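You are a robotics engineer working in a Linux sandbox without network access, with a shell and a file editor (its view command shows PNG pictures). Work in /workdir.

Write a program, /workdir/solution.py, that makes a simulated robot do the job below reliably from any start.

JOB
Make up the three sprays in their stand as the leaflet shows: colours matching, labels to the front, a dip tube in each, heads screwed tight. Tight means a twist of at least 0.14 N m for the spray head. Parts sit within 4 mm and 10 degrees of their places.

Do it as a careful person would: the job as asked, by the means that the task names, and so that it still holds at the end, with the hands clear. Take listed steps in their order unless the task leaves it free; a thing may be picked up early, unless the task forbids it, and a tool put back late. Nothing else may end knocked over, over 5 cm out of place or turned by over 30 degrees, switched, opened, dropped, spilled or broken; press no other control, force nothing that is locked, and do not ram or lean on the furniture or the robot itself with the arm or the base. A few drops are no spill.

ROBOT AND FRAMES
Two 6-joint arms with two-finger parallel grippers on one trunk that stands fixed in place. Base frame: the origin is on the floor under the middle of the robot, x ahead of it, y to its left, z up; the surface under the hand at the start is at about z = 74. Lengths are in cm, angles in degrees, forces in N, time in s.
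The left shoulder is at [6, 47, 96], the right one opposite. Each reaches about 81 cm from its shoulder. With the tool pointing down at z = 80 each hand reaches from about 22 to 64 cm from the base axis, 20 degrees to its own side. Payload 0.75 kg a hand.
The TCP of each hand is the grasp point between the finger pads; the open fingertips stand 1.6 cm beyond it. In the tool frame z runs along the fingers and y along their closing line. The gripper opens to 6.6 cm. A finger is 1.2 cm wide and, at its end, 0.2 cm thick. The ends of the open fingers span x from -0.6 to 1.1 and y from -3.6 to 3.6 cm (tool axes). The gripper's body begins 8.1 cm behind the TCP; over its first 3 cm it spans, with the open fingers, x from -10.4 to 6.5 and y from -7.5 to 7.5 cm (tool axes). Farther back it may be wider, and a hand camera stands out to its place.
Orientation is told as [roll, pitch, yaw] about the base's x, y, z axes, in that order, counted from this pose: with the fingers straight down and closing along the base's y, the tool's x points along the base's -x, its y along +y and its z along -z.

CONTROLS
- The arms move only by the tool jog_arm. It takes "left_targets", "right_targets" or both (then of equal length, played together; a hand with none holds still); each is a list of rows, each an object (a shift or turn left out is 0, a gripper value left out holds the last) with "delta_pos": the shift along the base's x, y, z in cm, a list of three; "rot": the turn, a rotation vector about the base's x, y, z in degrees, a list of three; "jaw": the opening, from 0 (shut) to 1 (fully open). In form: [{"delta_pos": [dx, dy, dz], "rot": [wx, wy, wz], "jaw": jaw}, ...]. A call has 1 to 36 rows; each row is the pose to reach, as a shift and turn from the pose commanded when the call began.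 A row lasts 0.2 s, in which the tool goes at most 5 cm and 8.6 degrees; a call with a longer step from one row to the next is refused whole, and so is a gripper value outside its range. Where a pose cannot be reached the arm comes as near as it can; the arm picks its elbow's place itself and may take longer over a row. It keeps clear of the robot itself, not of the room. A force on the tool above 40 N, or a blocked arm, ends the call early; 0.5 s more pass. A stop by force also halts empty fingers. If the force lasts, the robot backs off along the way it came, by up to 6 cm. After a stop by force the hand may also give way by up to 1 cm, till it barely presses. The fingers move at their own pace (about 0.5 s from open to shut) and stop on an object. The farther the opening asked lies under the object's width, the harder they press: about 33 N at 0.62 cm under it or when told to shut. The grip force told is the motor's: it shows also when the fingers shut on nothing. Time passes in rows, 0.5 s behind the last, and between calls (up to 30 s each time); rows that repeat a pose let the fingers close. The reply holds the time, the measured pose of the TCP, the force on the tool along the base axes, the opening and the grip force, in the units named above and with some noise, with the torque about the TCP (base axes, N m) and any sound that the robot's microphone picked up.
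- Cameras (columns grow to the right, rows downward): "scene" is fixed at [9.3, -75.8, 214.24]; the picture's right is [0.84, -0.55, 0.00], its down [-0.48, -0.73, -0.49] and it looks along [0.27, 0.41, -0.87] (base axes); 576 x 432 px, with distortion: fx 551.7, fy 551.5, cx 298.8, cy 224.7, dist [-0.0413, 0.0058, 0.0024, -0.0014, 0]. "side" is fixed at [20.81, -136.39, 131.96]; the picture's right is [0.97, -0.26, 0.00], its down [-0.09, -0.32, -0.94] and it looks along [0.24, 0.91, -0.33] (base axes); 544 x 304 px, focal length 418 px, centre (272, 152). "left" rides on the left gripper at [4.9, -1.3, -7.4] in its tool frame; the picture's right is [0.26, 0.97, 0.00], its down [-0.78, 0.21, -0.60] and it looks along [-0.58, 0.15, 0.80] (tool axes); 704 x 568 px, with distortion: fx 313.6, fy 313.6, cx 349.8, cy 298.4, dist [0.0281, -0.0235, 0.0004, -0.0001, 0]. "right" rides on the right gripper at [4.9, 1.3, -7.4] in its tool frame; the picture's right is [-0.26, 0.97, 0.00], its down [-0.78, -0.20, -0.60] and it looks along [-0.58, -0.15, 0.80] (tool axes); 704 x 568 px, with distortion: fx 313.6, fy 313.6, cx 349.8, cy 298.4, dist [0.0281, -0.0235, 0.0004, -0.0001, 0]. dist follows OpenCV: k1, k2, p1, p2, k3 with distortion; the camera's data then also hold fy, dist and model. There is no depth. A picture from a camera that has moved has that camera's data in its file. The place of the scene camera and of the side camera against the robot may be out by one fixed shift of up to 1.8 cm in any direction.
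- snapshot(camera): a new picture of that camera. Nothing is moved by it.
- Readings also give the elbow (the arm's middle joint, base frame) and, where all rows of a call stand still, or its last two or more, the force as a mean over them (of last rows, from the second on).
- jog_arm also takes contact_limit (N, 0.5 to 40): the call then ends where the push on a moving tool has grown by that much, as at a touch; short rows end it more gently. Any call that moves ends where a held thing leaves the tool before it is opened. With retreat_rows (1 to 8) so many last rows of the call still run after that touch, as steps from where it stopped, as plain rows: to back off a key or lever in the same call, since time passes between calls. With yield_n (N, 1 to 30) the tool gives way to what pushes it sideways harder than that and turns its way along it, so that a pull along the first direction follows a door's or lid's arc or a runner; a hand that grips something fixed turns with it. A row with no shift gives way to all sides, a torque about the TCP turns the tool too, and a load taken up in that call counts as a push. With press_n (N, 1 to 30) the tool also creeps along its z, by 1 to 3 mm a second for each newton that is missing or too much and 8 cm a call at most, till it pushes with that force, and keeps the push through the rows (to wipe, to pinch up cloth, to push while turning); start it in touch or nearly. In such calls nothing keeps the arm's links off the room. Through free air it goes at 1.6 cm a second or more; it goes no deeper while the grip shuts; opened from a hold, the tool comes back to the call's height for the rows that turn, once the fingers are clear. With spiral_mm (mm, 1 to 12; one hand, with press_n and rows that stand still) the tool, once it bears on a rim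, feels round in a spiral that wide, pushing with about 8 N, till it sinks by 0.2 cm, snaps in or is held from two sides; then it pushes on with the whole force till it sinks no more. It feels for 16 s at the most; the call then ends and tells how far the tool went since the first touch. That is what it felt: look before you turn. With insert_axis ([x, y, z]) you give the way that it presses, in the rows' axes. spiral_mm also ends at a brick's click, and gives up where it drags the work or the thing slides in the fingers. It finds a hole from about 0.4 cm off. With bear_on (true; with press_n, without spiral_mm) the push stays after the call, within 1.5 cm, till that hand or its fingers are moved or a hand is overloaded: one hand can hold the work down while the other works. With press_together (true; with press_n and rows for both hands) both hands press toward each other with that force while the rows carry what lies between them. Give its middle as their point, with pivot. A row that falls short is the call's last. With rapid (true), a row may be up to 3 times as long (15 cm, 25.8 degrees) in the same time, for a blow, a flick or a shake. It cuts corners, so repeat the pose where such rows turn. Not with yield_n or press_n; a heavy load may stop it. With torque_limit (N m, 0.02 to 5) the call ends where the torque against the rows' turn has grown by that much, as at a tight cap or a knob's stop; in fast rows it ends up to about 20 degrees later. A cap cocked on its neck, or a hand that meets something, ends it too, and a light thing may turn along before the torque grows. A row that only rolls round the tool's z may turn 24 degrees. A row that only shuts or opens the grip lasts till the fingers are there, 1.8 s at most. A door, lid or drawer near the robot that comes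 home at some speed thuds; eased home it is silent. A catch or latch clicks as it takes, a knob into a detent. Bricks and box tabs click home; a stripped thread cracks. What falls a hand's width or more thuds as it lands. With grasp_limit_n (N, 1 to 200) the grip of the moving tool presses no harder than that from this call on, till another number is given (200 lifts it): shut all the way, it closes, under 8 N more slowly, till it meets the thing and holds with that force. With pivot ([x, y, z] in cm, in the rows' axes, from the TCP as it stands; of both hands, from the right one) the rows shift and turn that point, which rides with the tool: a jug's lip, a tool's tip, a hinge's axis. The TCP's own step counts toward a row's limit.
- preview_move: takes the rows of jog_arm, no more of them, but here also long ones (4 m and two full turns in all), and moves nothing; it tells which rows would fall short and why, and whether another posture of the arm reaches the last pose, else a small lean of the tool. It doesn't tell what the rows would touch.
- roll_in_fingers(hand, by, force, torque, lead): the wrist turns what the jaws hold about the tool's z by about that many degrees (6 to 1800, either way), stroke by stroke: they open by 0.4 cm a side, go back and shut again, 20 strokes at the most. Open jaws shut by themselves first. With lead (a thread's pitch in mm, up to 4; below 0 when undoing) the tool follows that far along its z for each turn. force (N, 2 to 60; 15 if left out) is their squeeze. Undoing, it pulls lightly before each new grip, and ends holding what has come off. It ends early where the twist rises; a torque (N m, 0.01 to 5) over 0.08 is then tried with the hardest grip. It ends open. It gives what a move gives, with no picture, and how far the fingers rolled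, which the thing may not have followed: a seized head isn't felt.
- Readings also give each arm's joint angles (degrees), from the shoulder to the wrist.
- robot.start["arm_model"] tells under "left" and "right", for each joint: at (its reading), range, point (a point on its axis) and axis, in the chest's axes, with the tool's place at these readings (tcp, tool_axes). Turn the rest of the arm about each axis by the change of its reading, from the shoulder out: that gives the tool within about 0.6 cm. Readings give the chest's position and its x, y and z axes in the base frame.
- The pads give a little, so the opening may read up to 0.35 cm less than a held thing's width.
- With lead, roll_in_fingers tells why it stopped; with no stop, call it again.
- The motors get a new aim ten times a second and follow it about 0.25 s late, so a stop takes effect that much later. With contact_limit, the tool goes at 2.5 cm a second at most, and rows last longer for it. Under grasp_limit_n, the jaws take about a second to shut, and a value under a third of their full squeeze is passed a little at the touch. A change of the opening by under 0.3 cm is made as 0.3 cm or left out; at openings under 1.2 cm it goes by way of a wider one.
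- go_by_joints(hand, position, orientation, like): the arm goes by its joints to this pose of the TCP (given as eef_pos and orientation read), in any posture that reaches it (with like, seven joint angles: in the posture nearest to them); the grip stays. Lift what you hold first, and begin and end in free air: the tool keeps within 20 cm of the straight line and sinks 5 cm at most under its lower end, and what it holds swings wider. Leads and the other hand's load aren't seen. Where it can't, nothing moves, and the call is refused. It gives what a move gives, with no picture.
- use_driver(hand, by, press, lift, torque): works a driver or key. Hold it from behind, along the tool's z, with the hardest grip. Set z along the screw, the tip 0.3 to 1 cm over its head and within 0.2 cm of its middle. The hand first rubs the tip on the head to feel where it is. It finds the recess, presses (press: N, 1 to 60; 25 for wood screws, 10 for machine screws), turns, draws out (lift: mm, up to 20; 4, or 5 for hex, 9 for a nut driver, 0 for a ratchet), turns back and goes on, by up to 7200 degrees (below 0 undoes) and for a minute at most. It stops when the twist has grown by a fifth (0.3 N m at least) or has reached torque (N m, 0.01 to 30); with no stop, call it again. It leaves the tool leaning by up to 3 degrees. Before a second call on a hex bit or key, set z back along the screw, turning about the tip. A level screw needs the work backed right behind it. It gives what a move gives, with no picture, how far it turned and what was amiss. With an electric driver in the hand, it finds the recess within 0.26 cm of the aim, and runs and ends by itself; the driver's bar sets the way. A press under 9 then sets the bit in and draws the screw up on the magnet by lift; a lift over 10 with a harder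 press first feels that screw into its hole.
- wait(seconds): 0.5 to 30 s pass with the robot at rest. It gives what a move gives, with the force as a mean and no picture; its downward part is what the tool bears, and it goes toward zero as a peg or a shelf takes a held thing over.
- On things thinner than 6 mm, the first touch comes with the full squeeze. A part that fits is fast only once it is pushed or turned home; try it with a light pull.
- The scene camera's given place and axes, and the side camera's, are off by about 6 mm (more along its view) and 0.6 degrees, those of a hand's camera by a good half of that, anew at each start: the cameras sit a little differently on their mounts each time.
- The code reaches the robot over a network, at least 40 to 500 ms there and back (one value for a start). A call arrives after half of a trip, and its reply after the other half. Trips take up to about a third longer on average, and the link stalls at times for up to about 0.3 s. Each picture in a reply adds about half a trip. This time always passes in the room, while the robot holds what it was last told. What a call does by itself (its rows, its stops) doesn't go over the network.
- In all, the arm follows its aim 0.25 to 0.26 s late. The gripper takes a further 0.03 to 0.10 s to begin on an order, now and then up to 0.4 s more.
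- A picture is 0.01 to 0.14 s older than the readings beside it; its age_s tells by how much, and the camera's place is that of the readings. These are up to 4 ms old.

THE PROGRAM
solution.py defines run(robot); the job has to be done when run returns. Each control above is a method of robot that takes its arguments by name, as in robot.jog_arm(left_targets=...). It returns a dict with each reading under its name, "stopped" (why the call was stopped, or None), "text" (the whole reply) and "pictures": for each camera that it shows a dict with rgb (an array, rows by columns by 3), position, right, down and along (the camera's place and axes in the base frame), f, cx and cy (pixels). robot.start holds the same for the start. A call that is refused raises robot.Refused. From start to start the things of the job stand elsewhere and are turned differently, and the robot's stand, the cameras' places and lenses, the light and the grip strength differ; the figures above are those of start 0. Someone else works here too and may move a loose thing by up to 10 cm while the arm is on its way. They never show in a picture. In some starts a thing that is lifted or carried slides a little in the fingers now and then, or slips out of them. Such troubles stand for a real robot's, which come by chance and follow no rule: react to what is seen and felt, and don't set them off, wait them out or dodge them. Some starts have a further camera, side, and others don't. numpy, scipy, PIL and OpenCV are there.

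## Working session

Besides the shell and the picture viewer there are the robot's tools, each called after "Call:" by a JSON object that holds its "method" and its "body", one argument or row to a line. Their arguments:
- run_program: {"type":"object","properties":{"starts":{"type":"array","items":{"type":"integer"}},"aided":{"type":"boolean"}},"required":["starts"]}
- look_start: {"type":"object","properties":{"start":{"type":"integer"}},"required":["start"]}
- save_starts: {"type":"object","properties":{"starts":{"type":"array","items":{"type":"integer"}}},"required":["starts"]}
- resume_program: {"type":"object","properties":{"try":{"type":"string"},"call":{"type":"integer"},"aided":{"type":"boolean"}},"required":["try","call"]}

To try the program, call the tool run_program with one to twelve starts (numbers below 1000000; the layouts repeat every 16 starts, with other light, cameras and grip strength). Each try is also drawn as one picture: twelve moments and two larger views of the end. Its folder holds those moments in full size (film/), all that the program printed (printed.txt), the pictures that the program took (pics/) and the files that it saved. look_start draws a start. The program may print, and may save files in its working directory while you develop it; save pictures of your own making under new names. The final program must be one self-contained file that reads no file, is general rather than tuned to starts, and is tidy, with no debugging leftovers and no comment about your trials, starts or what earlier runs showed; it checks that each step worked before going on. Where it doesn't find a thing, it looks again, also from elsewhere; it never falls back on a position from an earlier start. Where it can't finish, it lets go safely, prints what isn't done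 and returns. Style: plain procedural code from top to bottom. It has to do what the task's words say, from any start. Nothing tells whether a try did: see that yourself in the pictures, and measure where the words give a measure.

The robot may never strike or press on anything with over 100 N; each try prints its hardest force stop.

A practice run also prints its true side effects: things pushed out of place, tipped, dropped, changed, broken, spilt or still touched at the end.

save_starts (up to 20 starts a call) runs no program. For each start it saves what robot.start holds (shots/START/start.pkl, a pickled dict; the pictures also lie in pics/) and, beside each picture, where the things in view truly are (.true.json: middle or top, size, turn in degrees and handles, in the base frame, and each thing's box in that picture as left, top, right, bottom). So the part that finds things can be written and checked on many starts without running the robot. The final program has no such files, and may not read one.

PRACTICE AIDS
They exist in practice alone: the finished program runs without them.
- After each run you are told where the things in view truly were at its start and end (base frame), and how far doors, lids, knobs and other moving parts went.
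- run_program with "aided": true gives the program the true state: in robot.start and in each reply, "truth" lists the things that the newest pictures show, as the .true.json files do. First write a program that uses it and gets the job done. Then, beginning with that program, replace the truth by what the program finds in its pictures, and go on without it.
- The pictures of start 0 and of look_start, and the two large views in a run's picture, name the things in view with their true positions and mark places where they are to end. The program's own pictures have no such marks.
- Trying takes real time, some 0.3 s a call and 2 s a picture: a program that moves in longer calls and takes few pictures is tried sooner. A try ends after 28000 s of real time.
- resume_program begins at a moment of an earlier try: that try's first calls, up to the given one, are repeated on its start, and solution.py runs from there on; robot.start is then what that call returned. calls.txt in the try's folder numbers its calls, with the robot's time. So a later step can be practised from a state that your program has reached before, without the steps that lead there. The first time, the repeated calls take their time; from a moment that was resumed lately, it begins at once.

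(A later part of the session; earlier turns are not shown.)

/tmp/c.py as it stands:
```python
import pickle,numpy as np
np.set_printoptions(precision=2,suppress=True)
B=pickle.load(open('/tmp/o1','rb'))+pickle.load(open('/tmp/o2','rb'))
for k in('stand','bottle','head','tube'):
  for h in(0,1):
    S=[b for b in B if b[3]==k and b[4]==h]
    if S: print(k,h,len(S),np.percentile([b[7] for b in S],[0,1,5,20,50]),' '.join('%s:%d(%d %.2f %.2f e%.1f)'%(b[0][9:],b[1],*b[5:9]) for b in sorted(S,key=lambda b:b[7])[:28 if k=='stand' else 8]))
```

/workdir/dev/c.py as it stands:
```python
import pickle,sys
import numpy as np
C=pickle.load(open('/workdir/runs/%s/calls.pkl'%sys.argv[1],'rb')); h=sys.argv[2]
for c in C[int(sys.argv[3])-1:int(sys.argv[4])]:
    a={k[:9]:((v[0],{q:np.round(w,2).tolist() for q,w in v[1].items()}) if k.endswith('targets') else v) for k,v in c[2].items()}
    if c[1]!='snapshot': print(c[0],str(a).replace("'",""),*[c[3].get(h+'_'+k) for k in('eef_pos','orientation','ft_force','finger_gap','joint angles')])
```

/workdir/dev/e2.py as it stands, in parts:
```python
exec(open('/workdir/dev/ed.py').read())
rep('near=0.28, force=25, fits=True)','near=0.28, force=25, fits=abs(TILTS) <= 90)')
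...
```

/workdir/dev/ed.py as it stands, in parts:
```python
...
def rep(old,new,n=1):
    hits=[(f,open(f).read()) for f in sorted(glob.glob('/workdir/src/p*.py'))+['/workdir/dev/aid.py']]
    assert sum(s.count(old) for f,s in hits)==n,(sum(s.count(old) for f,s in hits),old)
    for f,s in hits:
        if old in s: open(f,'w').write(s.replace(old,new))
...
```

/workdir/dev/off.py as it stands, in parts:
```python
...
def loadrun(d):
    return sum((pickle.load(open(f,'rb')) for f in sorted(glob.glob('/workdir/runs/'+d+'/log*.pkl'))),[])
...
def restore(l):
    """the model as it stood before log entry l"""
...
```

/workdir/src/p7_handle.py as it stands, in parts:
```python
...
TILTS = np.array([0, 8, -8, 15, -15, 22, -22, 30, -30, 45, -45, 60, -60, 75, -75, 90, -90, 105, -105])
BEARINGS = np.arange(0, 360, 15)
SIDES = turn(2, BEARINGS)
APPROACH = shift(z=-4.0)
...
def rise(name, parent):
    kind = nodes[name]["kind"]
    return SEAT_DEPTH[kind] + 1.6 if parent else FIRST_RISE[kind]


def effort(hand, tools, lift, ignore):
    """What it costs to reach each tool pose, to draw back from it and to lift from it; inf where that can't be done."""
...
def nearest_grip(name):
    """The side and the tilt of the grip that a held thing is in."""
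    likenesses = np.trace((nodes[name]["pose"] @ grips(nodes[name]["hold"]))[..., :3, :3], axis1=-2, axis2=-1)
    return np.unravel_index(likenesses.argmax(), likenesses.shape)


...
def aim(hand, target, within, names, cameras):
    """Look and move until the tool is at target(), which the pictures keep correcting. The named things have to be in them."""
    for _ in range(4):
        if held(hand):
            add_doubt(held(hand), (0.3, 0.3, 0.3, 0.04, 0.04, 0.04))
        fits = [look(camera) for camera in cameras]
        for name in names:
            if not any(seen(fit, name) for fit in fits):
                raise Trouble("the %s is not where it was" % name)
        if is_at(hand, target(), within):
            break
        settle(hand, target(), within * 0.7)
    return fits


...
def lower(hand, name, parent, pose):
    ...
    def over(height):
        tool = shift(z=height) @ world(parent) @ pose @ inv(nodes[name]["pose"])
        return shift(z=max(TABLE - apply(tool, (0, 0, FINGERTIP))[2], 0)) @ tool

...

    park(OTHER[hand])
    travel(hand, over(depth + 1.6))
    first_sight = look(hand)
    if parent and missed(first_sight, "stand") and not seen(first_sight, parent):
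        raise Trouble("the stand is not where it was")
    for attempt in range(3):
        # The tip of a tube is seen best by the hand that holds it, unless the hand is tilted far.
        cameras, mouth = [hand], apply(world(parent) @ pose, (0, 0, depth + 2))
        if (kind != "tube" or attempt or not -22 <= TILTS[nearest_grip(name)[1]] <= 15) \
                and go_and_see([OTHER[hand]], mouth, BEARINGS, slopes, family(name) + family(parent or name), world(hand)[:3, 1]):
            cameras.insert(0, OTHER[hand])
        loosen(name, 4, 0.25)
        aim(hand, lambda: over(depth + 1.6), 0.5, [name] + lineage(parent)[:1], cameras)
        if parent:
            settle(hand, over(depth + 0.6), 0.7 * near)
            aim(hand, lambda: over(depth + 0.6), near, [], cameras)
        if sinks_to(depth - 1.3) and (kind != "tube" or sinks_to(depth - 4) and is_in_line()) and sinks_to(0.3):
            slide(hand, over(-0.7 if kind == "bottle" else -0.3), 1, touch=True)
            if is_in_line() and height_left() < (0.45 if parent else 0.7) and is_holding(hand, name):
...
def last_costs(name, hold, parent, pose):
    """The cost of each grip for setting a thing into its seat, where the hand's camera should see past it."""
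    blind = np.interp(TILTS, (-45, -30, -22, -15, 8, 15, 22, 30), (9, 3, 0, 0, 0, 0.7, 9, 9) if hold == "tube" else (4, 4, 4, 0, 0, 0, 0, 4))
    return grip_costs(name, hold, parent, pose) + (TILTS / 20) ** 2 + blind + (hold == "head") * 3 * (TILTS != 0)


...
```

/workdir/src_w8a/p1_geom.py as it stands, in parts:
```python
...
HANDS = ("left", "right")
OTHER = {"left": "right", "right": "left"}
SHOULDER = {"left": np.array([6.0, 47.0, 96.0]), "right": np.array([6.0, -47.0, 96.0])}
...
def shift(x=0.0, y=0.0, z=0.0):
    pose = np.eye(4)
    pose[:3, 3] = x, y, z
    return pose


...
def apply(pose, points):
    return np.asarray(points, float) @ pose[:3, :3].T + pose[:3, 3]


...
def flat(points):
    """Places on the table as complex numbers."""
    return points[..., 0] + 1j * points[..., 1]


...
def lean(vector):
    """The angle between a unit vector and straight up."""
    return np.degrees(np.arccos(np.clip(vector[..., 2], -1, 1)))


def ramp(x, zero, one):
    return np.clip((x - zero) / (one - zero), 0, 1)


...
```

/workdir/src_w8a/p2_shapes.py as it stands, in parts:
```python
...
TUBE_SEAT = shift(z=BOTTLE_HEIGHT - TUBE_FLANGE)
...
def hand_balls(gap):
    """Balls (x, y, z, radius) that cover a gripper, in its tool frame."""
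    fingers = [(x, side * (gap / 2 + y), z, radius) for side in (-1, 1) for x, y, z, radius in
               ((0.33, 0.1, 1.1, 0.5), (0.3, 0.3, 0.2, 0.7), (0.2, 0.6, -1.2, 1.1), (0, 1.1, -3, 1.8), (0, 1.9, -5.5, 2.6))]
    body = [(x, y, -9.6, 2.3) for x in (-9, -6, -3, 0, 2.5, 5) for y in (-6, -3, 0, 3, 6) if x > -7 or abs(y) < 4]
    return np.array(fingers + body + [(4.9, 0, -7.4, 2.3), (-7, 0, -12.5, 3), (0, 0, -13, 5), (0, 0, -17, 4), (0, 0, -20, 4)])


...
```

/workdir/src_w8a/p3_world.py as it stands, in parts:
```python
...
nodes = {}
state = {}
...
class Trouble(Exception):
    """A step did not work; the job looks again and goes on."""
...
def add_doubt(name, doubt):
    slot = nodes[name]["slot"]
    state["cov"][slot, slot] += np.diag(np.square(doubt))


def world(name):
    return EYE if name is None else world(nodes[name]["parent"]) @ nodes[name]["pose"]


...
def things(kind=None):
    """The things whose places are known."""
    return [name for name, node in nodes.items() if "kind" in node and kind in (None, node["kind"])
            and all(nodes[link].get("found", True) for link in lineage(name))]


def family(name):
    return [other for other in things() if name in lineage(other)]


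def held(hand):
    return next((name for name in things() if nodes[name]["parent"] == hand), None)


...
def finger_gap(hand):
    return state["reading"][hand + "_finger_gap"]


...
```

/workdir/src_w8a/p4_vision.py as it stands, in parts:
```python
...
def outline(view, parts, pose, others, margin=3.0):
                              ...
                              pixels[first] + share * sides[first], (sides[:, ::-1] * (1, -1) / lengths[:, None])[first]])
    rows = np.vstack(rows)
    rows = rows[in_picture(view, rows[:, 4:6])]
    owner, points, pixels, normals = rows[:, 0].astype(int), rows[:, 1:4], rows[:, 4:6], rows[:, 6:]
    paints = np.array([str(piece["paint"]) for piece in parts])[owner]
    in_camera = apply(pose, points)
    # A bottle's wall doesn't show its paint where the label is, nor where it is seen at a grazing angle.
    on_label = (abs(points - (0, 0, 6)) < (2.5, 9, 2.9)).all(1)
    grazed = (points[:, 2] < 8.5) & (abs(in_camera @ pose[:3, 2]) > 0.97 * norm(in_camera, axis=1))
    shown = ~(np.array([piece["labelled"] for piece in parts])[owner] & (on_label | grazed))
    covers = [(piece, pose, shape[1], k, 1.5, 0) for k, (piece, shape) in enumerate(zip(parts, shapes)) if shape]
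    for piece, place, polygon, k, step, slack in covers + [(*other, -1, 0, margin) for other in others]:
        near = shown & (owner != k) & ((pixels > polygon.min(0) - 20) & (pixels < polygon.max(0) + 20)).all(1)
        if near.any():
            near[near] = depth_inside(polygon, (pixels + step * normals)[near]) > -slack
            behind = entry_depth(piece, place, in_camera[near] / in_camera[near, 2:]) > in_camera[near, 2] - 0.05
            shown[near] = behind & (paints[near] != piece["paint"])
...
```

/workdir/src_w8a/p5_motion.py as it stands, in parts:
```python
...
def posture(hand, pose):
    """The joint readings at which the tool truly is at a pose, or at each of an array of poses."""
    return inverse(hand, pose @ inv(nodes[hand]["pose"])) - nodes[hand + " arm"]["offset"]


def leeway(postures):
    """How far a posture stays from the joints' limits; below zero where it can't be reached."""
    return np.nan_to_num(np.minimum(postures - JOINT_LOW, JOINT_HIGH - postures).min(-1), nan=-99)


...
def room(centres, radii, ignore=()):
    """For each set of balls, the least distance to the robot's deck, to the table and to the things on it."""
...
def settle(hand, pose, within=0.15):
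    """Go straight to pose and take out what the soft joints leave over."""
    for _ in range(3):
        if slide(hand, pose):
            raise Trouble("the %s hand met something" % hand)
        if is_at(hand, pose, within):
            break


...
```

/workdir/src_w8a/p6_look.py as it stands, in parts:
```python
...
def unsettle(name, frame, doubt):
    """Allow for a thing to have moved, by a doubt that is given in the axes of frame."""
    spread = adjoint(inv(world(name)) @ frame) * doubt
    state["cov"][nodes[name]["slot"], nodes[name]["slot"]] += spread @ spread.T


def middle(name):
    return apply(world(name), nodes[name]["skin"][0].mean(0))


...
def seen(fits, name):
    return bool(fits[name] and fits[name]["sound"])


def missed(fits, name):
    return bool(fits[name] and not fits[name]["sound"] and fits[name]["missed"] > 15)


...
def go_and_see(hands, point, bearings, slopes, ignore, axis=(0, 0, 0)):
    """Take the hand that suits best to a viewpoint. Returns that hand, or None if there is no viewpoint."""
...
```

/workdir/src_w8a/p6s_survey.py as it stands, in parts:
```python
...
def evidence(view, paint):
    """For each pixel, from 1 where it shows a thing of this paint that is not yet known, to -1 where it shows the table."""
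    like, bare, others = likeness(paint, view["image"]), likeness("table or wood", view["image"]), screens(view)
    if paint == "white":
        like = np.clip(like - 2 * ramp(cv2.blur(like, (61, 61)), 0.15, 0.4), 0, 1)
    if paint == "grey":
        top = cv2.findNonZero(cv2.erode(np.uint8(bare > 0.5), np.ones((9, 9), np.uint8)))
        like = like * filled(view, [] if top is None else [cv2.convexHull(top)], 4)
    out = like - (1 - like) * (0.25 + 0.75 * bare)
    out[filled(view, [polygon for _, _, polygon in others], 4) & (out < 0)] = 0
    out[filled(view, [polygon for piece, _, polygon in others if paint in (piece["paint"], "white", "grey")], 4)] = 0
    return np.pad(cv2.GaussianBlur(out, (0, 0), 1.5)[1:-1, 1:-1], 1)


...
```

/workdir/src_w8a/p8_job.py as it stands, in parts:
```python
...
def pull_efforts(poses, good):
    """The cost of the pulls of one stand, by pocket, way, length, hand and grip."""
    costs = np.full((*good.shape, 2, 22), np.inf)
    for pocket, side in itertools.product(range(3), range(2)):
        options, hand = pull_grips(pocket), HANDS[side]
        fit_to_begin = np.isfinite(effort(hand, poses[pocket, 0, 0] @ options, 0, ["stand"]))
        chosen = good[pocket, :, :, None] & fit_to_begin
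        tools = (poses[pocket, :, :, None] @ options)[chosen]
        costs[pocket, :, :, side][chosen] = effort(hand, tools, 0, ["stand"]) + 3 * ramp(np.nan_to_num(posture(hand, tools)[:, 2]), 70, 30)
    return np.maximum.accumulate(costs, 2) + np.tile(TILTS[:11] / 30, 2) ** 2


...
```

View /workdir/m2.png

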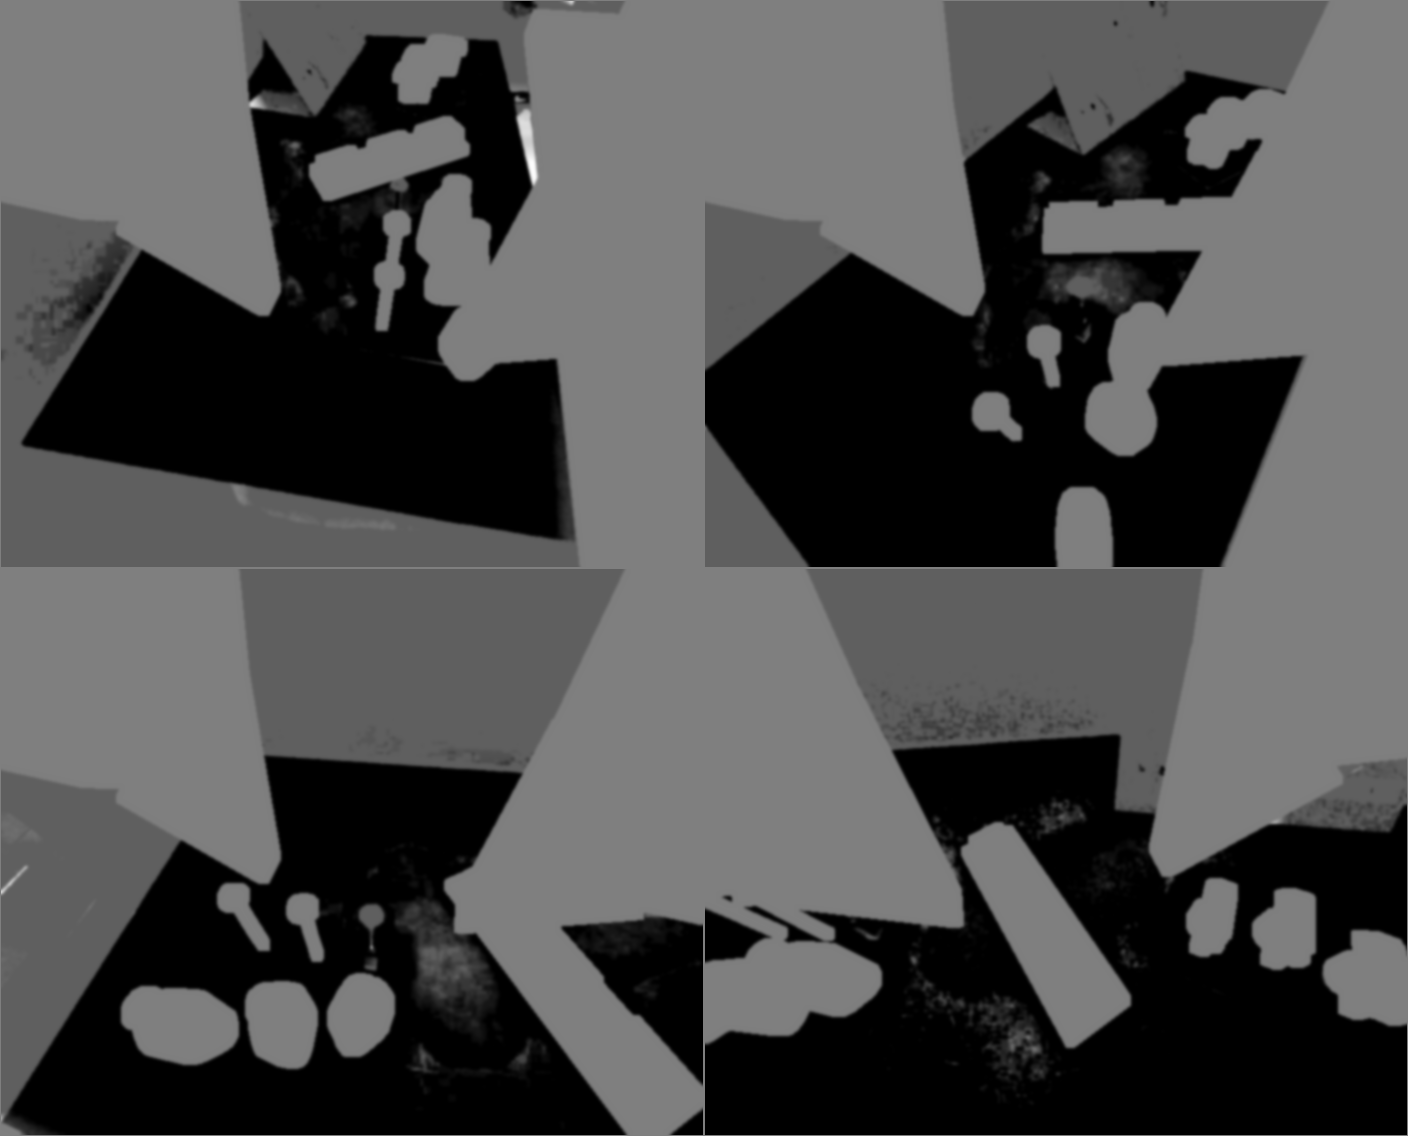

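View /workdir/m.png

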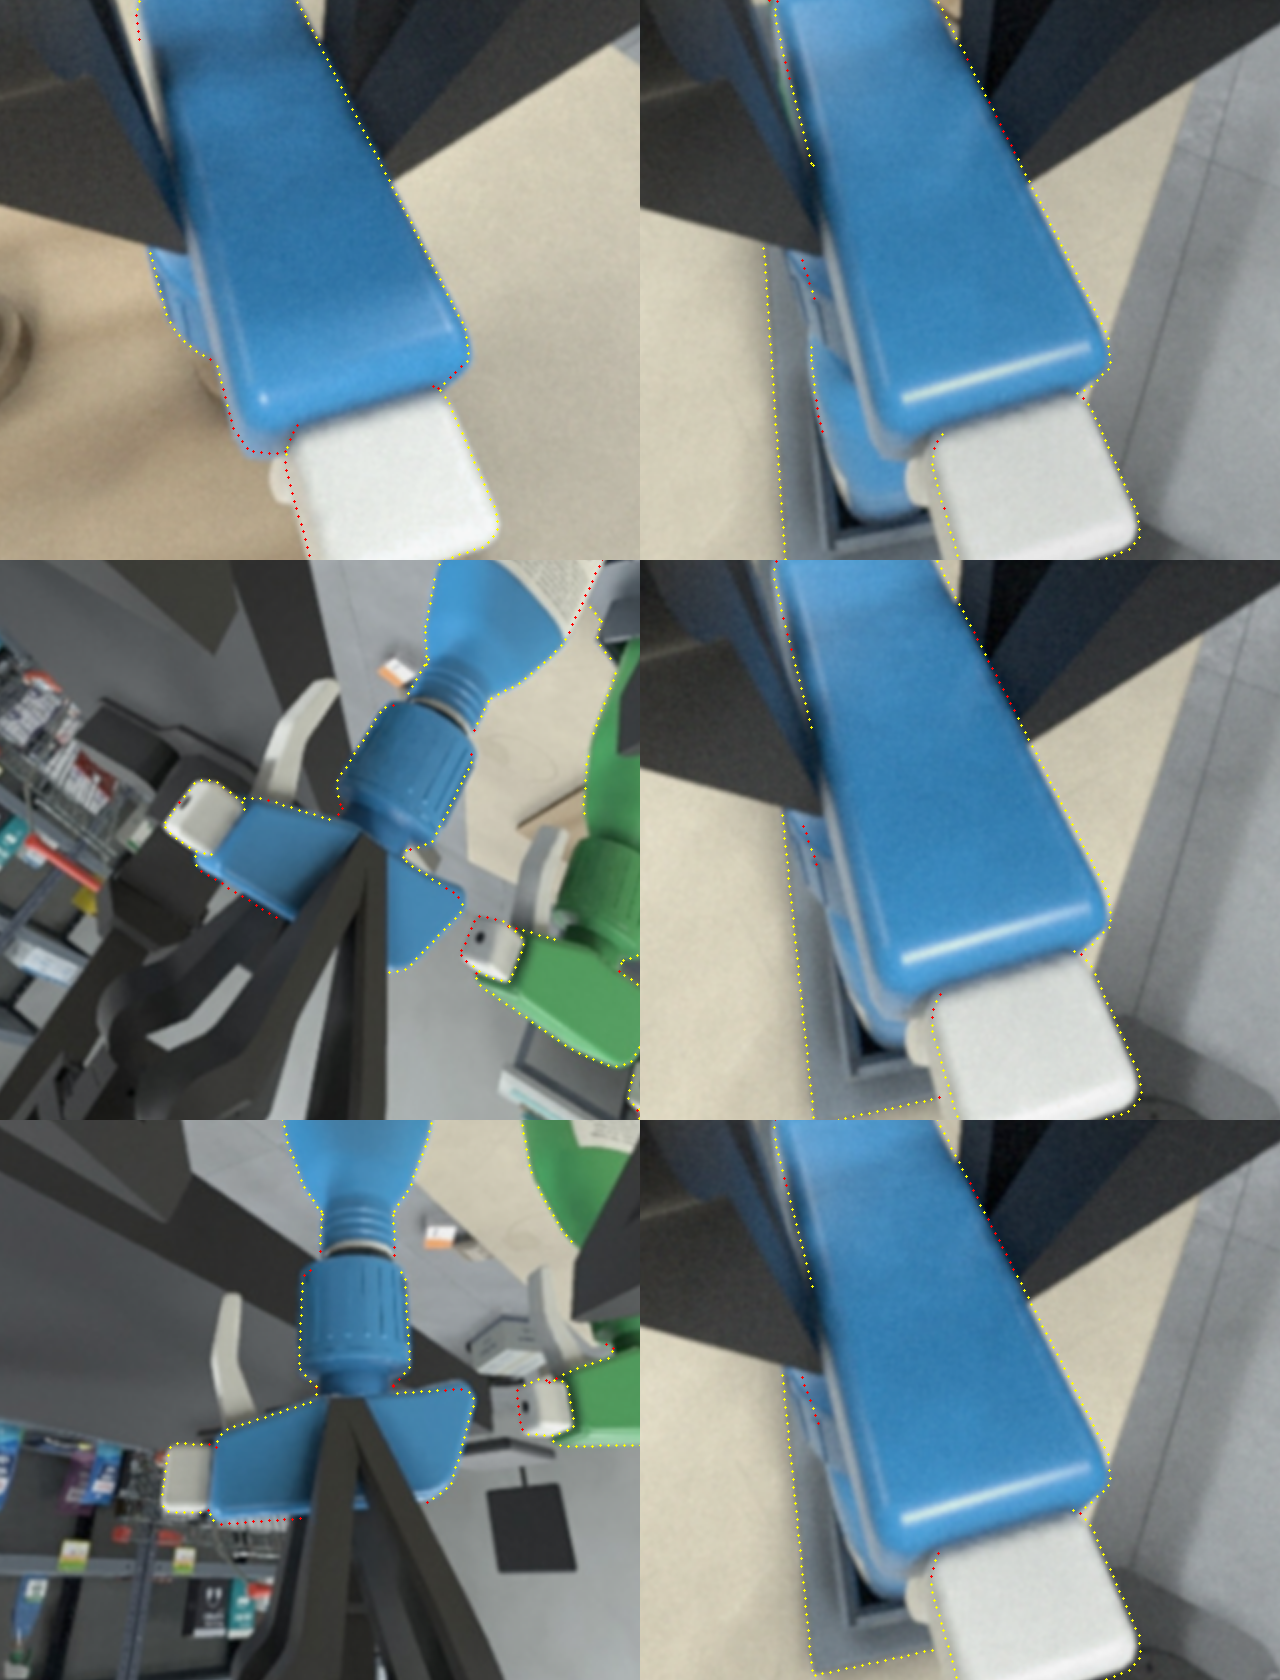

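```bash
cd /workdir && python3 dev/c.py 022_start102 left 327 328; python3 dev/c.py 022_start102 left 424 425; python3 dev/c.py 022_start105 right 496 497; python3 dev/c.py 022_start100 right 472 473; python3 dev/c.py 022_start111 right 413 414; python3 dev/c.py 022_start107 right 445 446;python3 dev/c.py 022_start107 right 703 705; python3 dev/c.py 022_start105 right 53 54; grep -h "left the tool" runs/0{1,2}*/notes.txt | wc -l;  grep -H "left the tool" runs/0{1,2}*/notes.txt | cut -c1-120; ls runs | wc -l
```

```text
327 {right_tar: (9, {delta_pos: [-6.85, -30.5, -3.2], rot: [0.75, -2.12, -24.58]})} [28.45, 47.12, 106.39] [0.8, -3.0, -2.3] [8.7, -1.7, 5.9] 1.1 [0.3, -27.5, 0.0, 115.6, -0.7, 88.9, -2.1]
328 {left_targ: (28, {delta_pos: [3.57, -47.43, -0.2], rot: [-17.56, 6.3, 141.7]})} [39.97, 16.46, 109.53] [5.0, 5.1, -152.1] [-1.3, 0.4, -1.1] 0.0 [43.3, 16.3, 0.0, 61.8, -3.2, 95.6, -109.5]
424 {seconds: 0.5} [31.7, -0.11, 106.21] [-0.5, 9.8, 140.3] [-4.8, 8.4, -3.4] 1.1 [63.0, 34.2, 0.0, 39.5, -4.4, 97.4, -157.6]
425 {left_targ: (19, {delta_pos: [11.52, 38.87, 3.09], rot: [-11.65, 9.46, 132.49]})} [43.99, 37.14, 108.75] [3.0, 0.8, -91.4] [1.0, 0.6, 0.4] 0.0 [15.3, 4.8, 0.0, 78.9, -1.6, 93.6, -76.3]
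496 {left_targ: (10, {delta_pos: [-2.87, 34.11, -3.02], rot: [-0.45, -1.7, -6.58]})} [27.96, -47.4, 106.79] [-2.5, -1.7, 5.4] [7.6, 1.1, 5.1] 1.1 [1.1, -27.7, 0.0, 115.1, -2.3, 90.8, -4.5]
497 {right_tar: (11, {delta_pos: [5.28, -6.81, -2.42], rot: [-2.97, 6.62, 82.05]})} [30.88, -50.77, 105.19] [-1.7, 2.7, 49.8] [-2.0, -0.1, -1.4] 0.0 [-6.1, -20.3, 0.0, 112.4, -3.3, 88.1, -55.8]
473 {right_tar: (9, {delta_pos: [4.11, 15.46, 1.86], rot: [-2.97, -1.45, -36.92]})} [33.14, -18.9, 109.68] [0.9, 3.9, 25.8] [1.4, 0.9, 0.5] 0.0 [44.9, 9.1, 0.0, 71.5, 2.2, 102.8, 19.5]
414 {right_tar: (9, {delta_pos: [2.58, 18.76, 0.27], rot: [-0.1, 1.63, 24.65]})} [29.26, -33.15, 107.13] [4.3, 0.1, 18.1] [2.7, 1.6, 3.0] 0.0 [27.6, -17.2, 0.0, 106.0, 4.3, 90.6, 9.5]
445 {seconds: 0.5} [28.66, -23.64, 106.6] [-1.9, 12.0, 75.0] [7.9, 11.1, 5.8] 1.11 [50.0, 0.0, 0.0, 89.8, -6.9, 100.3, -25.9]
446 {right_tar: (12, {delta_pos: [-2.02, -23.94, -1.3], rot: [5.32, -7.39, -76.06]})} [26.64, -47.81, 105.93] [-3.3, 3.1, -0.7] [0.4, -1.3, -0.1] 0.0 [0.9, -26.9, 0.0, 116.1, -3.2, 93.9, 1.3]
704 {left_targ: (10, {delta_pos: [-6.28, 32.38, -2.73], rot: [-2.03, -4.34, -6.72]})} [26.67, -47.97, 106.17] [-2.9, 2.7, -0.7] [8.7, 0.4, 6.1] 1.11 [0.1, -27.1, 0.0, 115.8, -2.9, 94.1, 0.6]
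705 {right_tar: (10, {delta_pos: [2.78, -6.76, -2.81], rot: [3.55, 5.9, 71.37]})} [28.67, -53.16, 103.9] [2.4, 5.0, 56.8] [0.8, -1.9, -0.6] 0.0 [-12.0, -20.7, 0.0, 115.3, -3.8, 89.5, -68.5]
53 {right_tar: (3, {jaw: 0.0}), grasp_lim: 25} [40.72, 2.45, 88.5] [-3.4, -16.9, 31.5] [8.2, 11.4, 8.8] 2.6 [58.4, 47.1, 0.0, 51.6, -11.5, 68.2, 30.5]
54 {right_tar: (4, {delta_pos: [0.03, 0.1, 7.41], rot: [2.29, -1.31, -0.02]})} [40.85, 2.66, 93.67] [-3.2, -17.1, 31.4] [-4.8, -7.6, -1.7] 0.0 [58.4, 46.4, 0.0, 42.9, -10.8, 77.0, 28.6]
12
runs/017_start56/notes.txt:c340 t551 STOP stopped in row 1 (left hand): the held thing left the tool; the commanded pose
runs/021_start67/notes.txt:c186 t318 STOP stopped in row 9 (left hand): the held thing left the tool; the commanded pose
runs/021_start70/notes.txt:c342 t581 STOP stopped in row 3 (left hand): the held thing left the tool; the commanded pose
runs/021_start89/notes.txt:c710 t1120 STOP stopped in row 9 (left hand): the held thing left the tool; the commanded pos
runs/022_start100/notes.txt:c473 t901 STOP stopped in row 7 (right hand): the held thing left the tool; the commanded po
runs/022_start102/notes.txt:c328 t505 STOP stopped in row 20 (left hand): the held thing left the tool; the commanded po
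runs/022_start102/notes.txt:c425 t642 STOP stopped in row 18 (left hand): the held thing left the tool; the commanded po
runs/022_start105/notes.txt:c54 t112 STOP stopped in row 4 (right hand): the held thing left the tool; the commanded pos
runs/022_start105/notes.txt:c497 t726 STOP stopped in row 6 (right hand): the held thing left the tool; the commanded po
runs/022_start107/notes.txt:c446 t672 STOP stopped in row 12 (right hand): the held thing left the tool; the commanded p
runs/022_start107/notes.txt:c705 t1069 STOP stopped in row 8 (right hand): the held thing left the tool; the commanded p
runs/022_start111/notes.txt:c414 t595 STOP stopped in row 5 (right hand): the held thing left the tool; the commanded po
73
```

```bash
cd /workdir && cat > dev/_t.py <<'E'
exec(open('/workdir/dev/off.py').read())
for r in (102,105,111,107,100):
    L=loadrun('022_start%d'%r); last=None
    for i,l in enumerate(L):
        if i and L[i-1]['tag']=='survey' and (l['tag']!='survey' or l['cam']=='left' and L[i-1]['cam']=='right'):
            restore(l)
            s=' | '.join('%s %s %s %.0f'%(n[-1],nodes[n]['parent'],np.round(middle(n)),lean(world(n)[:3,2])) for n in things('tube'))
            if s!=last: print(r,i,s)
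            last=s
E
python3 dev/_t.py
```

```text
102 8 1 None [46. 23. 84.] 1 | 2 None [47. 16. 84.] 1 | 3 None [47. 31. 84.] 1
102 19 1 None [46. 23. 84.] 1 | 2 None [46. 16. 84.] 1 | 3 None [47. 31. 84.] 1
102 93 1 None [46. 23. 84.] 1 | 3 None [47. 31. 84.] 2
102 101 1 None [46. 23. 84.] 1 | 2 None [29. 26. 75.] 88 | 3 None [47. 31. 84.] 2
102 117 1 left [ 32.   0. 100.] 0 | 2 None [29. 26. 75.] 89 | 3 None [47. 31. 84.] 1
102 127 2 None [29. 26. 75.] 89 | 3 None [47. 31. 84.] 1
102 135 1 None [ 63. -54.  75.] 88 | 2 None [29. 26. 75.] 89 | 3 None [47. 31. 84.] 1
102 148 1 None [ 63. -54.  75.] 88 | 2 None [29. 26. 75.] 89 | 3 left [ 32.   0. 100.] 0
102 158 1 None [ 63. -54.  75.] 88 | 2 None [29. 26. 75.] 89 | 3 left [ 40.  50. 102.] 5
102 166 1 None [ 63. -54.  75.] 88 | 2 None [29. 26. 75.] 89 | 3 left [ 42.  46. 102.] 5
102 174 1 None [ 63. -54.  75.] 88 | 2 None [29. 26. 75.] 89 | 3 left [ 42.  45. 102.] 5
102 182 1 None [ 63. -54.  75.] 88 | 2 None [29. 26. 75.] 89 | 3 left [ 42.  42. 102.] 5
102 190 1 None [ 63. -54.  75.] 88 | 2 None [29. 26. 75.] 89 | 3 left [ 39.  42. 103.] 5
102 198 1 None [ 63. -54.  75.] 88 | 2 None [29. 26. 75.] 89 | 3 left [ 39.  40. 103.] 5
102 206 1 None [ 63. -54.  75.] 88 | 2 None [29. 26. 75.] 89 | 3 None [28. 42. 83.] 7
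105 8 1 None [54. 16. 84.] 1 | 2 None [53.  2. 84.] 1 | 3 None [53.  9. 84.] 1
105 119 1 right [ 43. -21. 101.] 1 | 2 None [53.  2. 84.] 1 | 3 None [53.  9. 84.] 1
105 129 1 right [ 44. -20. 100.] 0 | 2 None [53.  2. 84.] 1 | 3 None [53.  9. 84.] 1
105 143 1 None [ 22. -60.  75.] 89 | 2 None [53.  2. 84.] 1 | 3 None [53.  9. 84.] 1
105 167 1 None [ 22. -59.  75.] 89 | 2 None [53.  1. 84.] 1 | 3 right [ 43. -21. 101.] 1
105 205 1 None [ 22. -59.  75.] 89 | 2 green bottle [ 37. -11.  85.] 0 | 3 blue bottle [ 43. -20.  85.] 0
111 8 1 None [47. 30. 84.] 1 | 2 None [46. 23. 84.] 1 | 3 None [45. 16. 84.] 1
111 83 1 None [47. 30. 84.] 1 | 2 None [46. 23. 84.] 1 | 3 right [ 27. -21. 101.] 0
111 93 1 None [47. 30. 84.] 1 | 2 None [46. 23. 84.] 1 | 3 right [ 26. -21. 101.] 0
111 121 1 None [47. 30. 84.] 1 | 2 None [46. 23. 84.] 1
111 129 1 None [47. 30. 84.] 1 | 2 None [46. 23. 84.] 1 | 3 None [ 26. -30.  75.] 89
111 185 1 green bottle [ 28. -10.  85.] 0 | 2 pink bottle [ 26. -21.  85.] 0 | 3 None [ 26. -30.  75.] 89
111 209 1 green bottle [ 28. -10.  85.] 0 | 2 pink bottle [ 26. -21.  85.] 1 | 3 None [ 25. -30.  75.] 89
111 217 1 green bottle [ 28. -10.  85.] 0 | 2 pink bottle [ 26. -21.  85.] 1 | 3 None [ 26. -30.  75.] 89
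111 233 1 green bottle [ 28. -10.  85.] 0 | 2 pink bottle [ 26. -21.  85.] 0 | 3 None [ 26. -30.  75.] 89
111 241 1 green bottle [ 28. -10.  86.] 0 | 2 pink bottle [ 26. -21.  85.] 1 | 3 None [ 26. -30.  75.] 89
111 249 1 green bottle [ 28. -10.  86.] 0 | 2 pink bottle [ 26. -21.  86.] 1 | 3 None [ 26. -30.  75.] 89
107 8 1 None [41. 31. 84.] 1 | 2 None [41. 24. 84.] 0
107 16 1 None [41. 31. 84.] 1 | 2 None [41. 24. 84.] 1
107 32 1 None [41. 31. 84.] 1 | 2 None [41. 24. 84.] 1 | 3 None [42. 17. 84.] 0
107 119 1 None [41. 31. 84.] 1 | 2 None [41. 24. 84.] 2 | 3 right [ 29. -23. 101.] 1
107 129 1 None [41. 31. 84.] 1 | 2 None [41. 24. 84.] 2
107 137 1 None [41. 31. 84.] 1 | 2 None [41. 24. 84.] 2 | 3 None [ 19. -13.  75.] 86
107 168 1 None [41. 31. 84.] 2 | 2 right [ 29. -47. 101.] 8
107 192 1 None [41. 31. 84.] 2 | 2 right [ 28. -47. 100.] 9
107 204 1 None [41. 31. 84.] 2
100 8 1 None [55. 31. 84.] 1 | 2 None [55. 39. 84.] 1 | 3 None [55. 24. 84.] 1
100 101 1 None [55. 31. 84.] 1 | 2 None [55. 39. 84.] 1 | 3 right [ 36. -17. 100.] 1
100 111 1 None [55. 31. 84.] 1 | 2 None [55. 39. 84.] 1 | 3 right [ 35. -17. 101.] 0
100 121 1 None [55. 31. 84.] 1 | 2 None [55. 39. 84.] 1 | 3 right [ 36. -17. 101.] 1
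100 130 1 None [55. 31. 84.] 1 | 2 None [55. 39. 84.] 1
```

```bash
cd /workdir && cat src/p1_geom.py | sed -n 75,133p; cat > dev/_t.py <<'E'
exec(open('/workdir/dev/off.py').read())
L=loadrun('022_start102')
for i in (137,148,158,166):
    restore(L[i]); n='dip tube 3'; b='blue bottle'
    tools=world(b)@TUBE_SEAT@SIDES@inv(nodes[n]['pose'])
    P_=posture('left',np.array([tools,tools@APPROACH,shift(z=rise(n,b))@tools]))
    print(i,world(b)[:3,3],abs(flat(world(b)[:3,3]-SHOULDER['left'])),nodes['left arm']['offset']); print(np.round(leeway(P_)))
    print(last_costs(n,'tube',b,TUBE_SEAT)[0,:,nearest_grip(n)[1]])
E
python3 dev/_t.py
```

```text
    out[3:, :3] = np.cross(pose[:3, 3], rotation.T).T * np.pi / 180
    return out


def apply(pose, points):
    return np.asarray(points, float) @ pose[:3, :3].T + pose[:3, 3]


def wrap(angle):
    return (angle + 180) % 360 - 180


def flat(points):
    """Places on the table as complex numbers."""
    return points[..., 0] + 1j * points[..., 1]


def heading(vector):
    return np.degrees(np.arctan2(vector[..., 1], vector[..., 0]))


def lean(vector):
    """The angle between a unit vector and straight up."""
    return np.degrees(np.arccos(np.clip(vector[..., 2], -1, 1)))


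def ramp(x, zero, one):
    return np.clip((x - zero) / (one - zero), 0, 1)


def arm_frames(hand, joints):
    """The frames of the six joints and of the tool, for one posture or an array of them."""
    q = np.moveaxis(np.asarray(joints) * MIRROR[hand], -1, 0)
    frames = [shift(*SHOULDER[hand]) @ turn(2, q[0])]
    for step in (turn(1, q[1]), shift(6, 0, 30) @ turn(1, q[2] - 90), shift(20) @ turn(0, q[3]),
                 shift(10) @ turn(1, q[4]), turn(0, q[5]), FLANGE):
        frames.append(frames[-1] @ step)
    return frames


def forward(hand, joints):
    return arm_frames(hand, joints)[-1]


def inverse(hand, pose):
    """The joint angles that put the tool at a pose or an array of poses; NaN where it is too far."""
    wrist = pose[..., :3, 3] - WRIST * pose[..., :3, 2] - SHOULDER[hand]
    span = norm(wrist, axis=-1)
    span = np.where((span > 10) & (span < UPPER_ARM + FOREARM), span, np.nan)
    inner = np.arccos((UPPER_ARM ** 2 + span ** 2 - FOREARM ** 2) / (2 * UPPER_ARM * span))
    q1 = heading(wrist)
    q2 = np.degrees(np.arccos(wrist[..., 2] / span) - inner) - CRANK
    q3 = np.degrees(np.arccos((span ** 2 - UPPER_ARM ** 2 - FOREARM ** 2) / (2 * UPPER_ARM * FOREARM))) + CRANK
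    rest = turn(1, 90 - q2 - q3) @ turn(2, -q1) @ pose @ inv(FLANGE)
    bends = (np.arctan2(rest[..., 1, 0], -rest[..., 2, 0]), np.arccos(np.clip(rest[..., 0, 0], -1, 1)),
             np.arctan2(rest[..., 0, 1], rest[..., 0, 2]))
    return np.stack([q1, q2, q3, *np.degrees(bends)], -1) * MIRROR[hand]


137 [32.17  0.12 75.18] 53.686427181866065 [-0.71 -0.01  0.03  1.08  2.03  2.06]
[[ 32.  32.  16.  -1.  -3.  14.  30.  32.  30.  28.  25.  21.  17.  14.  11.   9.   9.  11.  13.  17.  21.  25.  28.  30.]
 [ 32.  32.  16.  -1.  -3.  14.  30.  32.  28.  23.  18.  12.   6.  -0.  -7. -13. -13.  -7.  -1.   6.  12.  18.  23.  28.]
 [ -1.   5.   8.  -1.  -3.   9.   6.   0. -11. -99. -99. -99. -99. -99. -99. -99. -99. -99. -99. -99. -99. -99. -99. -13.]]
[ inf  inf  inf  inf  inf  inf  inf  inf  inf  inf  inf  inf 1.45 0.7   inf  inf 0.66 1.33  inf  inf  inf  inf  inf  inf]
148 [32.14  0.18 75.18] 53.62029987211511 [-0.71 -0.01  0.03  1.08  2.03  2.06]
[[ 30.  31.  15.  -1.  -3.  13.  29.  32.  30.  29.  28.  25.  22.  20.  17.  16.  15.  16.  17.  19.  22.  24.  27.  29.]
 [ 27.  30.  15.  -1.  -3.  13.  29.  31.  28.  25.  21.  18.  14.  10.   6.   4.   3.   4.   6.   9.  13.  17.  21.  24.]
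 [-99.  -5.   0.  -2.  -3.   3.   1.  -3. -12. -99. -99. -99. -99. -99. -99. -99. -99. -99. -99. -99. -99. -99. -99. -99.]]
[ inf  inf  inf  inf  inf  inf  inf  inf  inf  inf  inf  inf  inf  inf  inf  inf 2.13  inf  inf  inf  inf  inf  inf  inf]
158 [32.17  0.21 75.18] 53.6145025998778 [-0.71 -0.01  0.03  1.07  2.04  2.05]
[[ 31.  30.  14.  -2.  -2.  14.  30.  31.  30.  28.  26.  23.  21.  18.  17.  16.  16.  17.  18.  20.  23.  26.  28.  30.]
 [ 28.  29.  14.  -2.  -2.  14.  30.  28.  25.  22.  19.  15.  11.   8.   5.   4.   4.   5.   8.  11.  15.  18.  22.  25.]
 [-99.  -6.  -2.  -3.  -2.  -2.  -6. -17. -99. -99. -99. -99. -99. -99. -99. -99. -99. -99. -99. -99. -99. -99. -99. -99.]]
[inf inf inf inf inf inf inf inf inf inf inf inf inf inf inf inf inf inf inf inf inf inf inf inf]
166 [32.23  0.17 75.19] 53.67498462225497 [-0.71 -0.01  0.03  1.07  2.04  2.05]
[[ 31.  30.  14.  -2.  -2.  14.  30.  31.  30.  28.  26.  23.  20.  18.  16.  16.  15.  16.  18.  20.  23.  25.  28.  30.]
 [ 28.  29.  14.  -2.  -2.  14.  30.  28.  25.  22.  18.  15.  11.   7.   5.   3.   3.   4.   7.  11.  14.  18.  22.  25.]
 [-99.  -7.  -3.  -3.  -2.  -3.  -7. -99. -99. -99. -99. -99. -99. -99. -99. -99. -99. -99. -99. -99. -99. -99. -99. -99.]]
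[inf inf inf inf inf inf inf inf inf inf inf inf inf inf inf inf inf inf inf inf inf inf inf inf]
```

```bash
cd /workdir && cat dev/ed.py; sed -n 1,32p src/p1_geom.py; cat dev/rp.sh; cat dev/rp.py; cat dev/rs.py
```

```text
import glob
def rep(old,new,n=1):
    hits=[(f,open(f).read()) for f in sorted(glob.glob('/workdir/src/p*.py'))+['/workdir/dev/aid.py']]
    assert sum(s.count(old) for f,s in hits)==n,(sum(s.count(old) for f,s in hits),old)
    for f,s in hits:
        if old in s: open(f,'w').write(s.replace(old,new))
def fun(name,new):
    """replace a whole top-level function"""
    import re
    for f in sorted(glob.glob('/workdir/src/p*.py')):
        s=open(f).read(); m=re.search(r'^def %s\(.*?(?=\n\n\n|\n*\Z)'%name,s,re.S|re.M)
        if m: open(f,'w').write(s[:m.start()]+new.strip('\n')+s[m.end():]); return
    assert 0,name
"""Make up three sprays in their stand: bottles first, then dip tubes, then spray heads.

Lengths are in cm and angles in degrees. A pose is a 4 x 4 matrix.
"""
import heapq
import itertools
import math

import cv2
import numpy as np
from numpy.linalg import inv, norm
from scipy import ndimage
from scipy.linalg import block_diag, eigvalsh
from scipy.spatial import ConvexHull
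from scipy.spatial.distance import cdist

# ---------------------------------------------------------------- geometry

TABLE = 74.0
HANDS = ("left", "right")
OTHER = {"left": "right", "right": "left"}
SHOULDER = {"left": np.array([6.0, 47.0, 96.0]), "right": np.array([6.0, -47.0, 96.0])}
MIRROR = {"left": np.array([-1.0, 1, 1, -1, 1, -1]), "right": np.ones(6)}
UPPER_ARM, FOREARM, WRIST = math.hypot(30, 6), 30.0, 20.0
CRANK = math.degrees(math.atan2(6, 30))
JOINT_LOW = np.array([-150.0, -70, CRANK + 18, -165, 18, -170])
JOINT_HIGH = np.array([150.0, 68, 160, 165, 123, 170])
DOWN = np.diag([-1.0, 1, -1, 1])
FLANGE = np.array([[0.0, 0, 1, WRIST], [0, 1, 0, 0], [-1, 0, 0, 0], [0, 0, 0, 1]])
EYE = np.eye(4)


#!/bin/bash
cd /workdir; export OMP_NUM_THREADS=1 OPENBLAS_NUM_THREADS=1
R=($(cd runs; ls -d ${2:-021}_start*)); H=$((${#R[@]}/2))
python3 dev/rp.py /tmp/$1_a.pkl ${R[@]:0:$H} & python3 dev/rp.py /tmp/$1_b.pkl ${R[@]:$H}; wait
python3 - <<F
import pickle,numpy as np
np.set_printoptions(precision=2,suppress=True)
R=pickle.load(open('/tmp/$1_a.pkl','rb'))+pickle.load(open('/tmp/$1_b.pkl','rb'))
for h in('bottle','body','tube','head'):
    S=[r for r in R if r[4]==h and np.isfinite(r[5][0])]; e=np.array([np.hypot(*r[5][:2]) for r in S]); z=np.array([r[5][2] for r in S])
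    if S: print(h,len(S),'xy',np.percentile(e,[50,90,100]),'z',np.percentile(z,[0,10,50,90,100]),'yaw',np.percentile([abs(r[5][3])*1e3 for r in S],[50,90,97,100]),' '.join('%s:%d-%d(%.2f)'%(S[k][0][9:],S[k][1],S[k][2],e[k]) for k in np.argsort(-e)[:6]))
F
"""replay of the aiming at seats: python3 dev/rp.py out run..."""
exec(open('/workdir/dev/off.py').read())
if os.environ.get('X'): exec(os.environ['X'])
def cerr(n,truth):
    T=[t for t in truth or [] if KIND.get(t['name'])==nodes[n]['kind']]
    mid={'stand':(0,0,2.1),'bottle':(0,0,7.1),'tube':(0,0,7.2),'head':(-.83,0,3.5)}[nodes[n]['kind']]; c=apply(world(n),mid)
    e=min([np.r_[c-t['centre'],wrap(2*(heading(world(n)[:3,0])-t['yaw']))/2e3] for t in T],key=norm,default=np.full(3,9.)); return e if norm(e)<4.5 else None
def sequences(L):
    for i,l in enumerate(L):
        if l['tag'].startswith('pick'):
            j=i+1
            if not L[j]['tag'].startswith('lower'): continue
            while L[j+1]['tag'].startswith('aim<lower'):
                a,b=L[j]['read'],L[j+1]['read']; h=l['cam']
                if j>i+4 and b[h+'_eef_pos'][2]>a[h+'_eef_pos'][2]+0.5: break
                j+=1
            if j>i+1: yield i,j
def replay(L,i,j,verbose=False):
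    restore(L[i]); h=L[i]['cam']; n=held(h); first=True; e=ep=None
    for k in range(i,j+1):
        l=L[k]; take_reading(l['read'])
        if l['tag'].startswith('aim') and L[k-1]['cam']==h:
            if first: loosen(n,3,0.3); first=False
            add_doubt(n,(0.3,0.3,0.3,0.04,0.04,0.04))
        v=make_view(l['cam'],pic(l))
        par=min([m for m in things() if m!=n and nodes[m]['kind']==('stand' if nodes[n]['kind']=='bottle' else 'bottle')],key=lambda m:abs(flat(middle(m)-middle(n))))
        F={m:follow_up(v,m) for kind in KINDS for m in things(kind) if m in(n,par,'stand')}
        a,b=cerr(n,l['truth']),cerr(par,l['truth'])
        e=a if a is not None else e; ep=b if b is not None else ep
        if verbose: print(k,l['cam'],{m:(f['count'],round(float(f['share']),2),round(f['surprise'],1),round(float(f.get('weakest',1)),2)) for m,f in F.items() if f},a,b)
        if verbose is not True and verbose: verbose(k,v,F)
    return n,nodes[n]['hold'],(e-ep if e is not None and ep is not None else np.full(4,np.nan)),abs(flat(middle(par)-middle(n)))
if sys.argv[0].endswith('rp.py'):
    R=[]
    for r in sys.argv[2:]:
        L=loadrun(r)
        for i,j in sequences(L): R.append((r,i,j,*replay(L,i,j),len({l['cam'] for l in L[i:j+1]})))
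    pickle.dump(R,open(sys.argv[1],'wb'))
"""python3 dev/rs.py run first last name : redo a later survey"""
exec(open('/workdir/dev/off.py').read())
if os.environ.get('X'): exec(os.environ['X'])
N=sys.argv[4]
def support(name,views,reach=36):
    o=[]
    for view in views:
        take_reading(view["reading"]); r=track(view,name,reach); o.append(r and r['good']*(r['surprise']<6)-r['missed'])
    if name==N and len(views)>1 and not nodes[name]['parent']: print(name,middle(name),'%.0f'%lean(world(name)[:3,2]),[x and float(x) for x in o])
    return sum(x or 0 for x in o)
L=loadrun(sys.argv[1]); a,b=int(sys.argv[2]),int(sys.argv[3]); restore(L[a]); V=[]; T=[]
for l in L[a:b+1]:
    assert l['tag'].startswith('survey'),l['tag']
    take_reading(l['read']); V.append(make_view(l['cam'],pic(l))); T+=l['truth'] or []
take_stock(V); state['truth']=T; print(things(),N in things() and terr(N))
ims=[]
for v in V:
    take_reading(v['reading']); ims.append(cv2.resize(drawfits(v,[track(v,N)] if N in things() else [])[::-1,::-1],None,fx=.75,fy=.75,interpolation=cv2.INTER_AREA))
while len(ims)%3: ims.append(ims[0]*0)
cv2.imwrite('/workdir/m.png',np.vstack([np.hstack(ims[k:k+3]) for k in range(0,len(ims),3)])[...,::-1])
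```

```bash
cd /workdir && cp -r src src_w8b && cat > dev/_e.py <<'E'
exec(open('/workdir/dev/ed.py').read())
rep("grazed = (points[:, 2] < 8.5)","grazed = (points[:, 2] < 8.2)")
rep('''def missed(fits, name):''','''def is_there(all_fits, name):
    """Whether some picture shows a thing; for a bottle that they all hide, the stand that holds it will do."""
    hidden = nodes[name]["parent"] == "stand" and not any(missed(fits, name) for fits in all_fits)
    return any(seen(fits, name) or hidden and seen(fits, "stand") for fits in all_fits)


def missed(fits, name):''')
rep("if not any(seen(fit, name) for fit in fits):\n                raise","if not is_there(fits, name):\n                raise")
rep('''        like = np.clip(like - 2 * ramp(cv2.blur(like, (61, 61)), 0.15, 0.4), 0, 1)
''','''        red, _, blue = np.moveaxis(view["image"], -1, 0) + 12
        tints = np.uint8(np.clip(128 + 300 * np.log(blue / red), 0, 255))
        like = like * ramp(np.float32(cv2.absdiff(tints, cv2.medianBlur(tints, 71))), 10, 22)
''')
rep('''np.isfinite(effort(hand, poses[pocket, 0, 0] @ options, 0, ["stand"]))''','''np.isfinite(effort(hand, poses[pocket, 0, 0] @ options, 0, []))''')
rep('''    """Go straight to pose and take out what the soft joints leave over."""
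''','''    """Go straight to pose and take out what the soft joints leave over."""
    balls = hand_balls(finger_gap(hand))
    if not held(hand) and room(apply(pose, balls[:, :3]), balls[:, 3]) < -1:
        raise Trouble("there is no room for the %s hand" % hand)
''')
rep('''        cameras, mouth = [hand], apply(world(parent) @ pose, (0, 0, depth + 2))
        if (kind != "tube" or attempt or not -22 <= TILTS[nearest_grip(name)[1]] <= 15) \\
                and go_and_see([OTHER[hand]], mouth, BEARINGS, slopes, family(name) + family(parent or name), world(hand)[:3, 1]):
''','''        cameras, mouth, axis = [hand], apply(world(parent) @ pose, (0, 0, depth + 2)), world(hand)[:3, 1 - attempt % 2]
        if (kind != "tube" or state["setbacks"] >= 1 or not -22 <= TILTS[nearest_grip(name)[1]] <= 15) \\
                and go_and_see([OTHER[hand]], mouth, BEARINGS, slopes, family(name) + family(parent or name), axis):
''')
E
python3 dev/_e.py; sed -i 's/loosen(n,3,0.3)/loosen(n,4,0.25)/' dev/rp.py; cat > dev/_l.py <<'E'
def loosen(name, angle, distance):
    parent = nodes[name]["parent"]
    if parent in HANDS:
        unsettle(name, world(parent), (0.5, angle, 0.8 if nodes[name]['kind']=='head' else angle/2, distance, 0.08, distance))
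    elif parent:
        add_doubt(name, (0.3, 0.3, angle * (1.5 if nodes[name]["kind"] == "head" else 0.3), 0.05, 0.05, 0.05))
    else:
        unsettle(name, shift(*middle(name)), (angle / 30, angle / 30, angle, distance, distance, 0.01))
E
time dev/rp.sh a '02[12]'; X="exec(open('/workdir/dev/_l.py').read())" dev/rp.sh b '02[12]'
```

```text
bottle 112 xy [0.12 0.22 0.38] z [-0.35 -0.2  -0.07  0.01  0.48] yaw [ 1.01  2.67  4.34 22.16] 61:13-18(0.38) 60:24-29(0.36) 101:13-16(0.36) 73:91-96(0.30) 106:68-71(0.30) 110:52-59(0.28)
body 10 xy [0.24 0.3  0.53] z [-0.18 -0.17 -0.01  0.04  0.13] yaw [0.42 0.63 0.7  0.73] 101:45-48(0.53) 67:39-44(0.28) 69:48-53(0.27) 99:37-40(0.27) 106:11-14(0.26) 85:53-60(0.21)
tube 106 xy [0.09 0.21 1.14] z [-0.52 -0.18 -0.03  0.1   0.48] yaw [40.08 81.78 84.31 89.96] 89:129-134(1.14) 62:178-183(0.55) 63:172-177(0.53) 62:224-229(0.39) 69:108-113(0.35) 107:139-143(0.27)
head 46 xy [0.1  0.16 0.23] z [-0.03  0.01  0.05  0.13  0.19] yaw [0.69 2.16 3.82 5.02] 101:135-140(0.23) 85:152-157(0.22) 68:205-210(0.18) 62:273-278(0.18) 63:221-230(0.17) 101:154-159(0.16)
Still running in the background as job /tmp/bash_jobs.1000/90875a3715e9 (pid 5453).
real	7m0.545s
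user	12m18.254s
sys	0m2.025s
```

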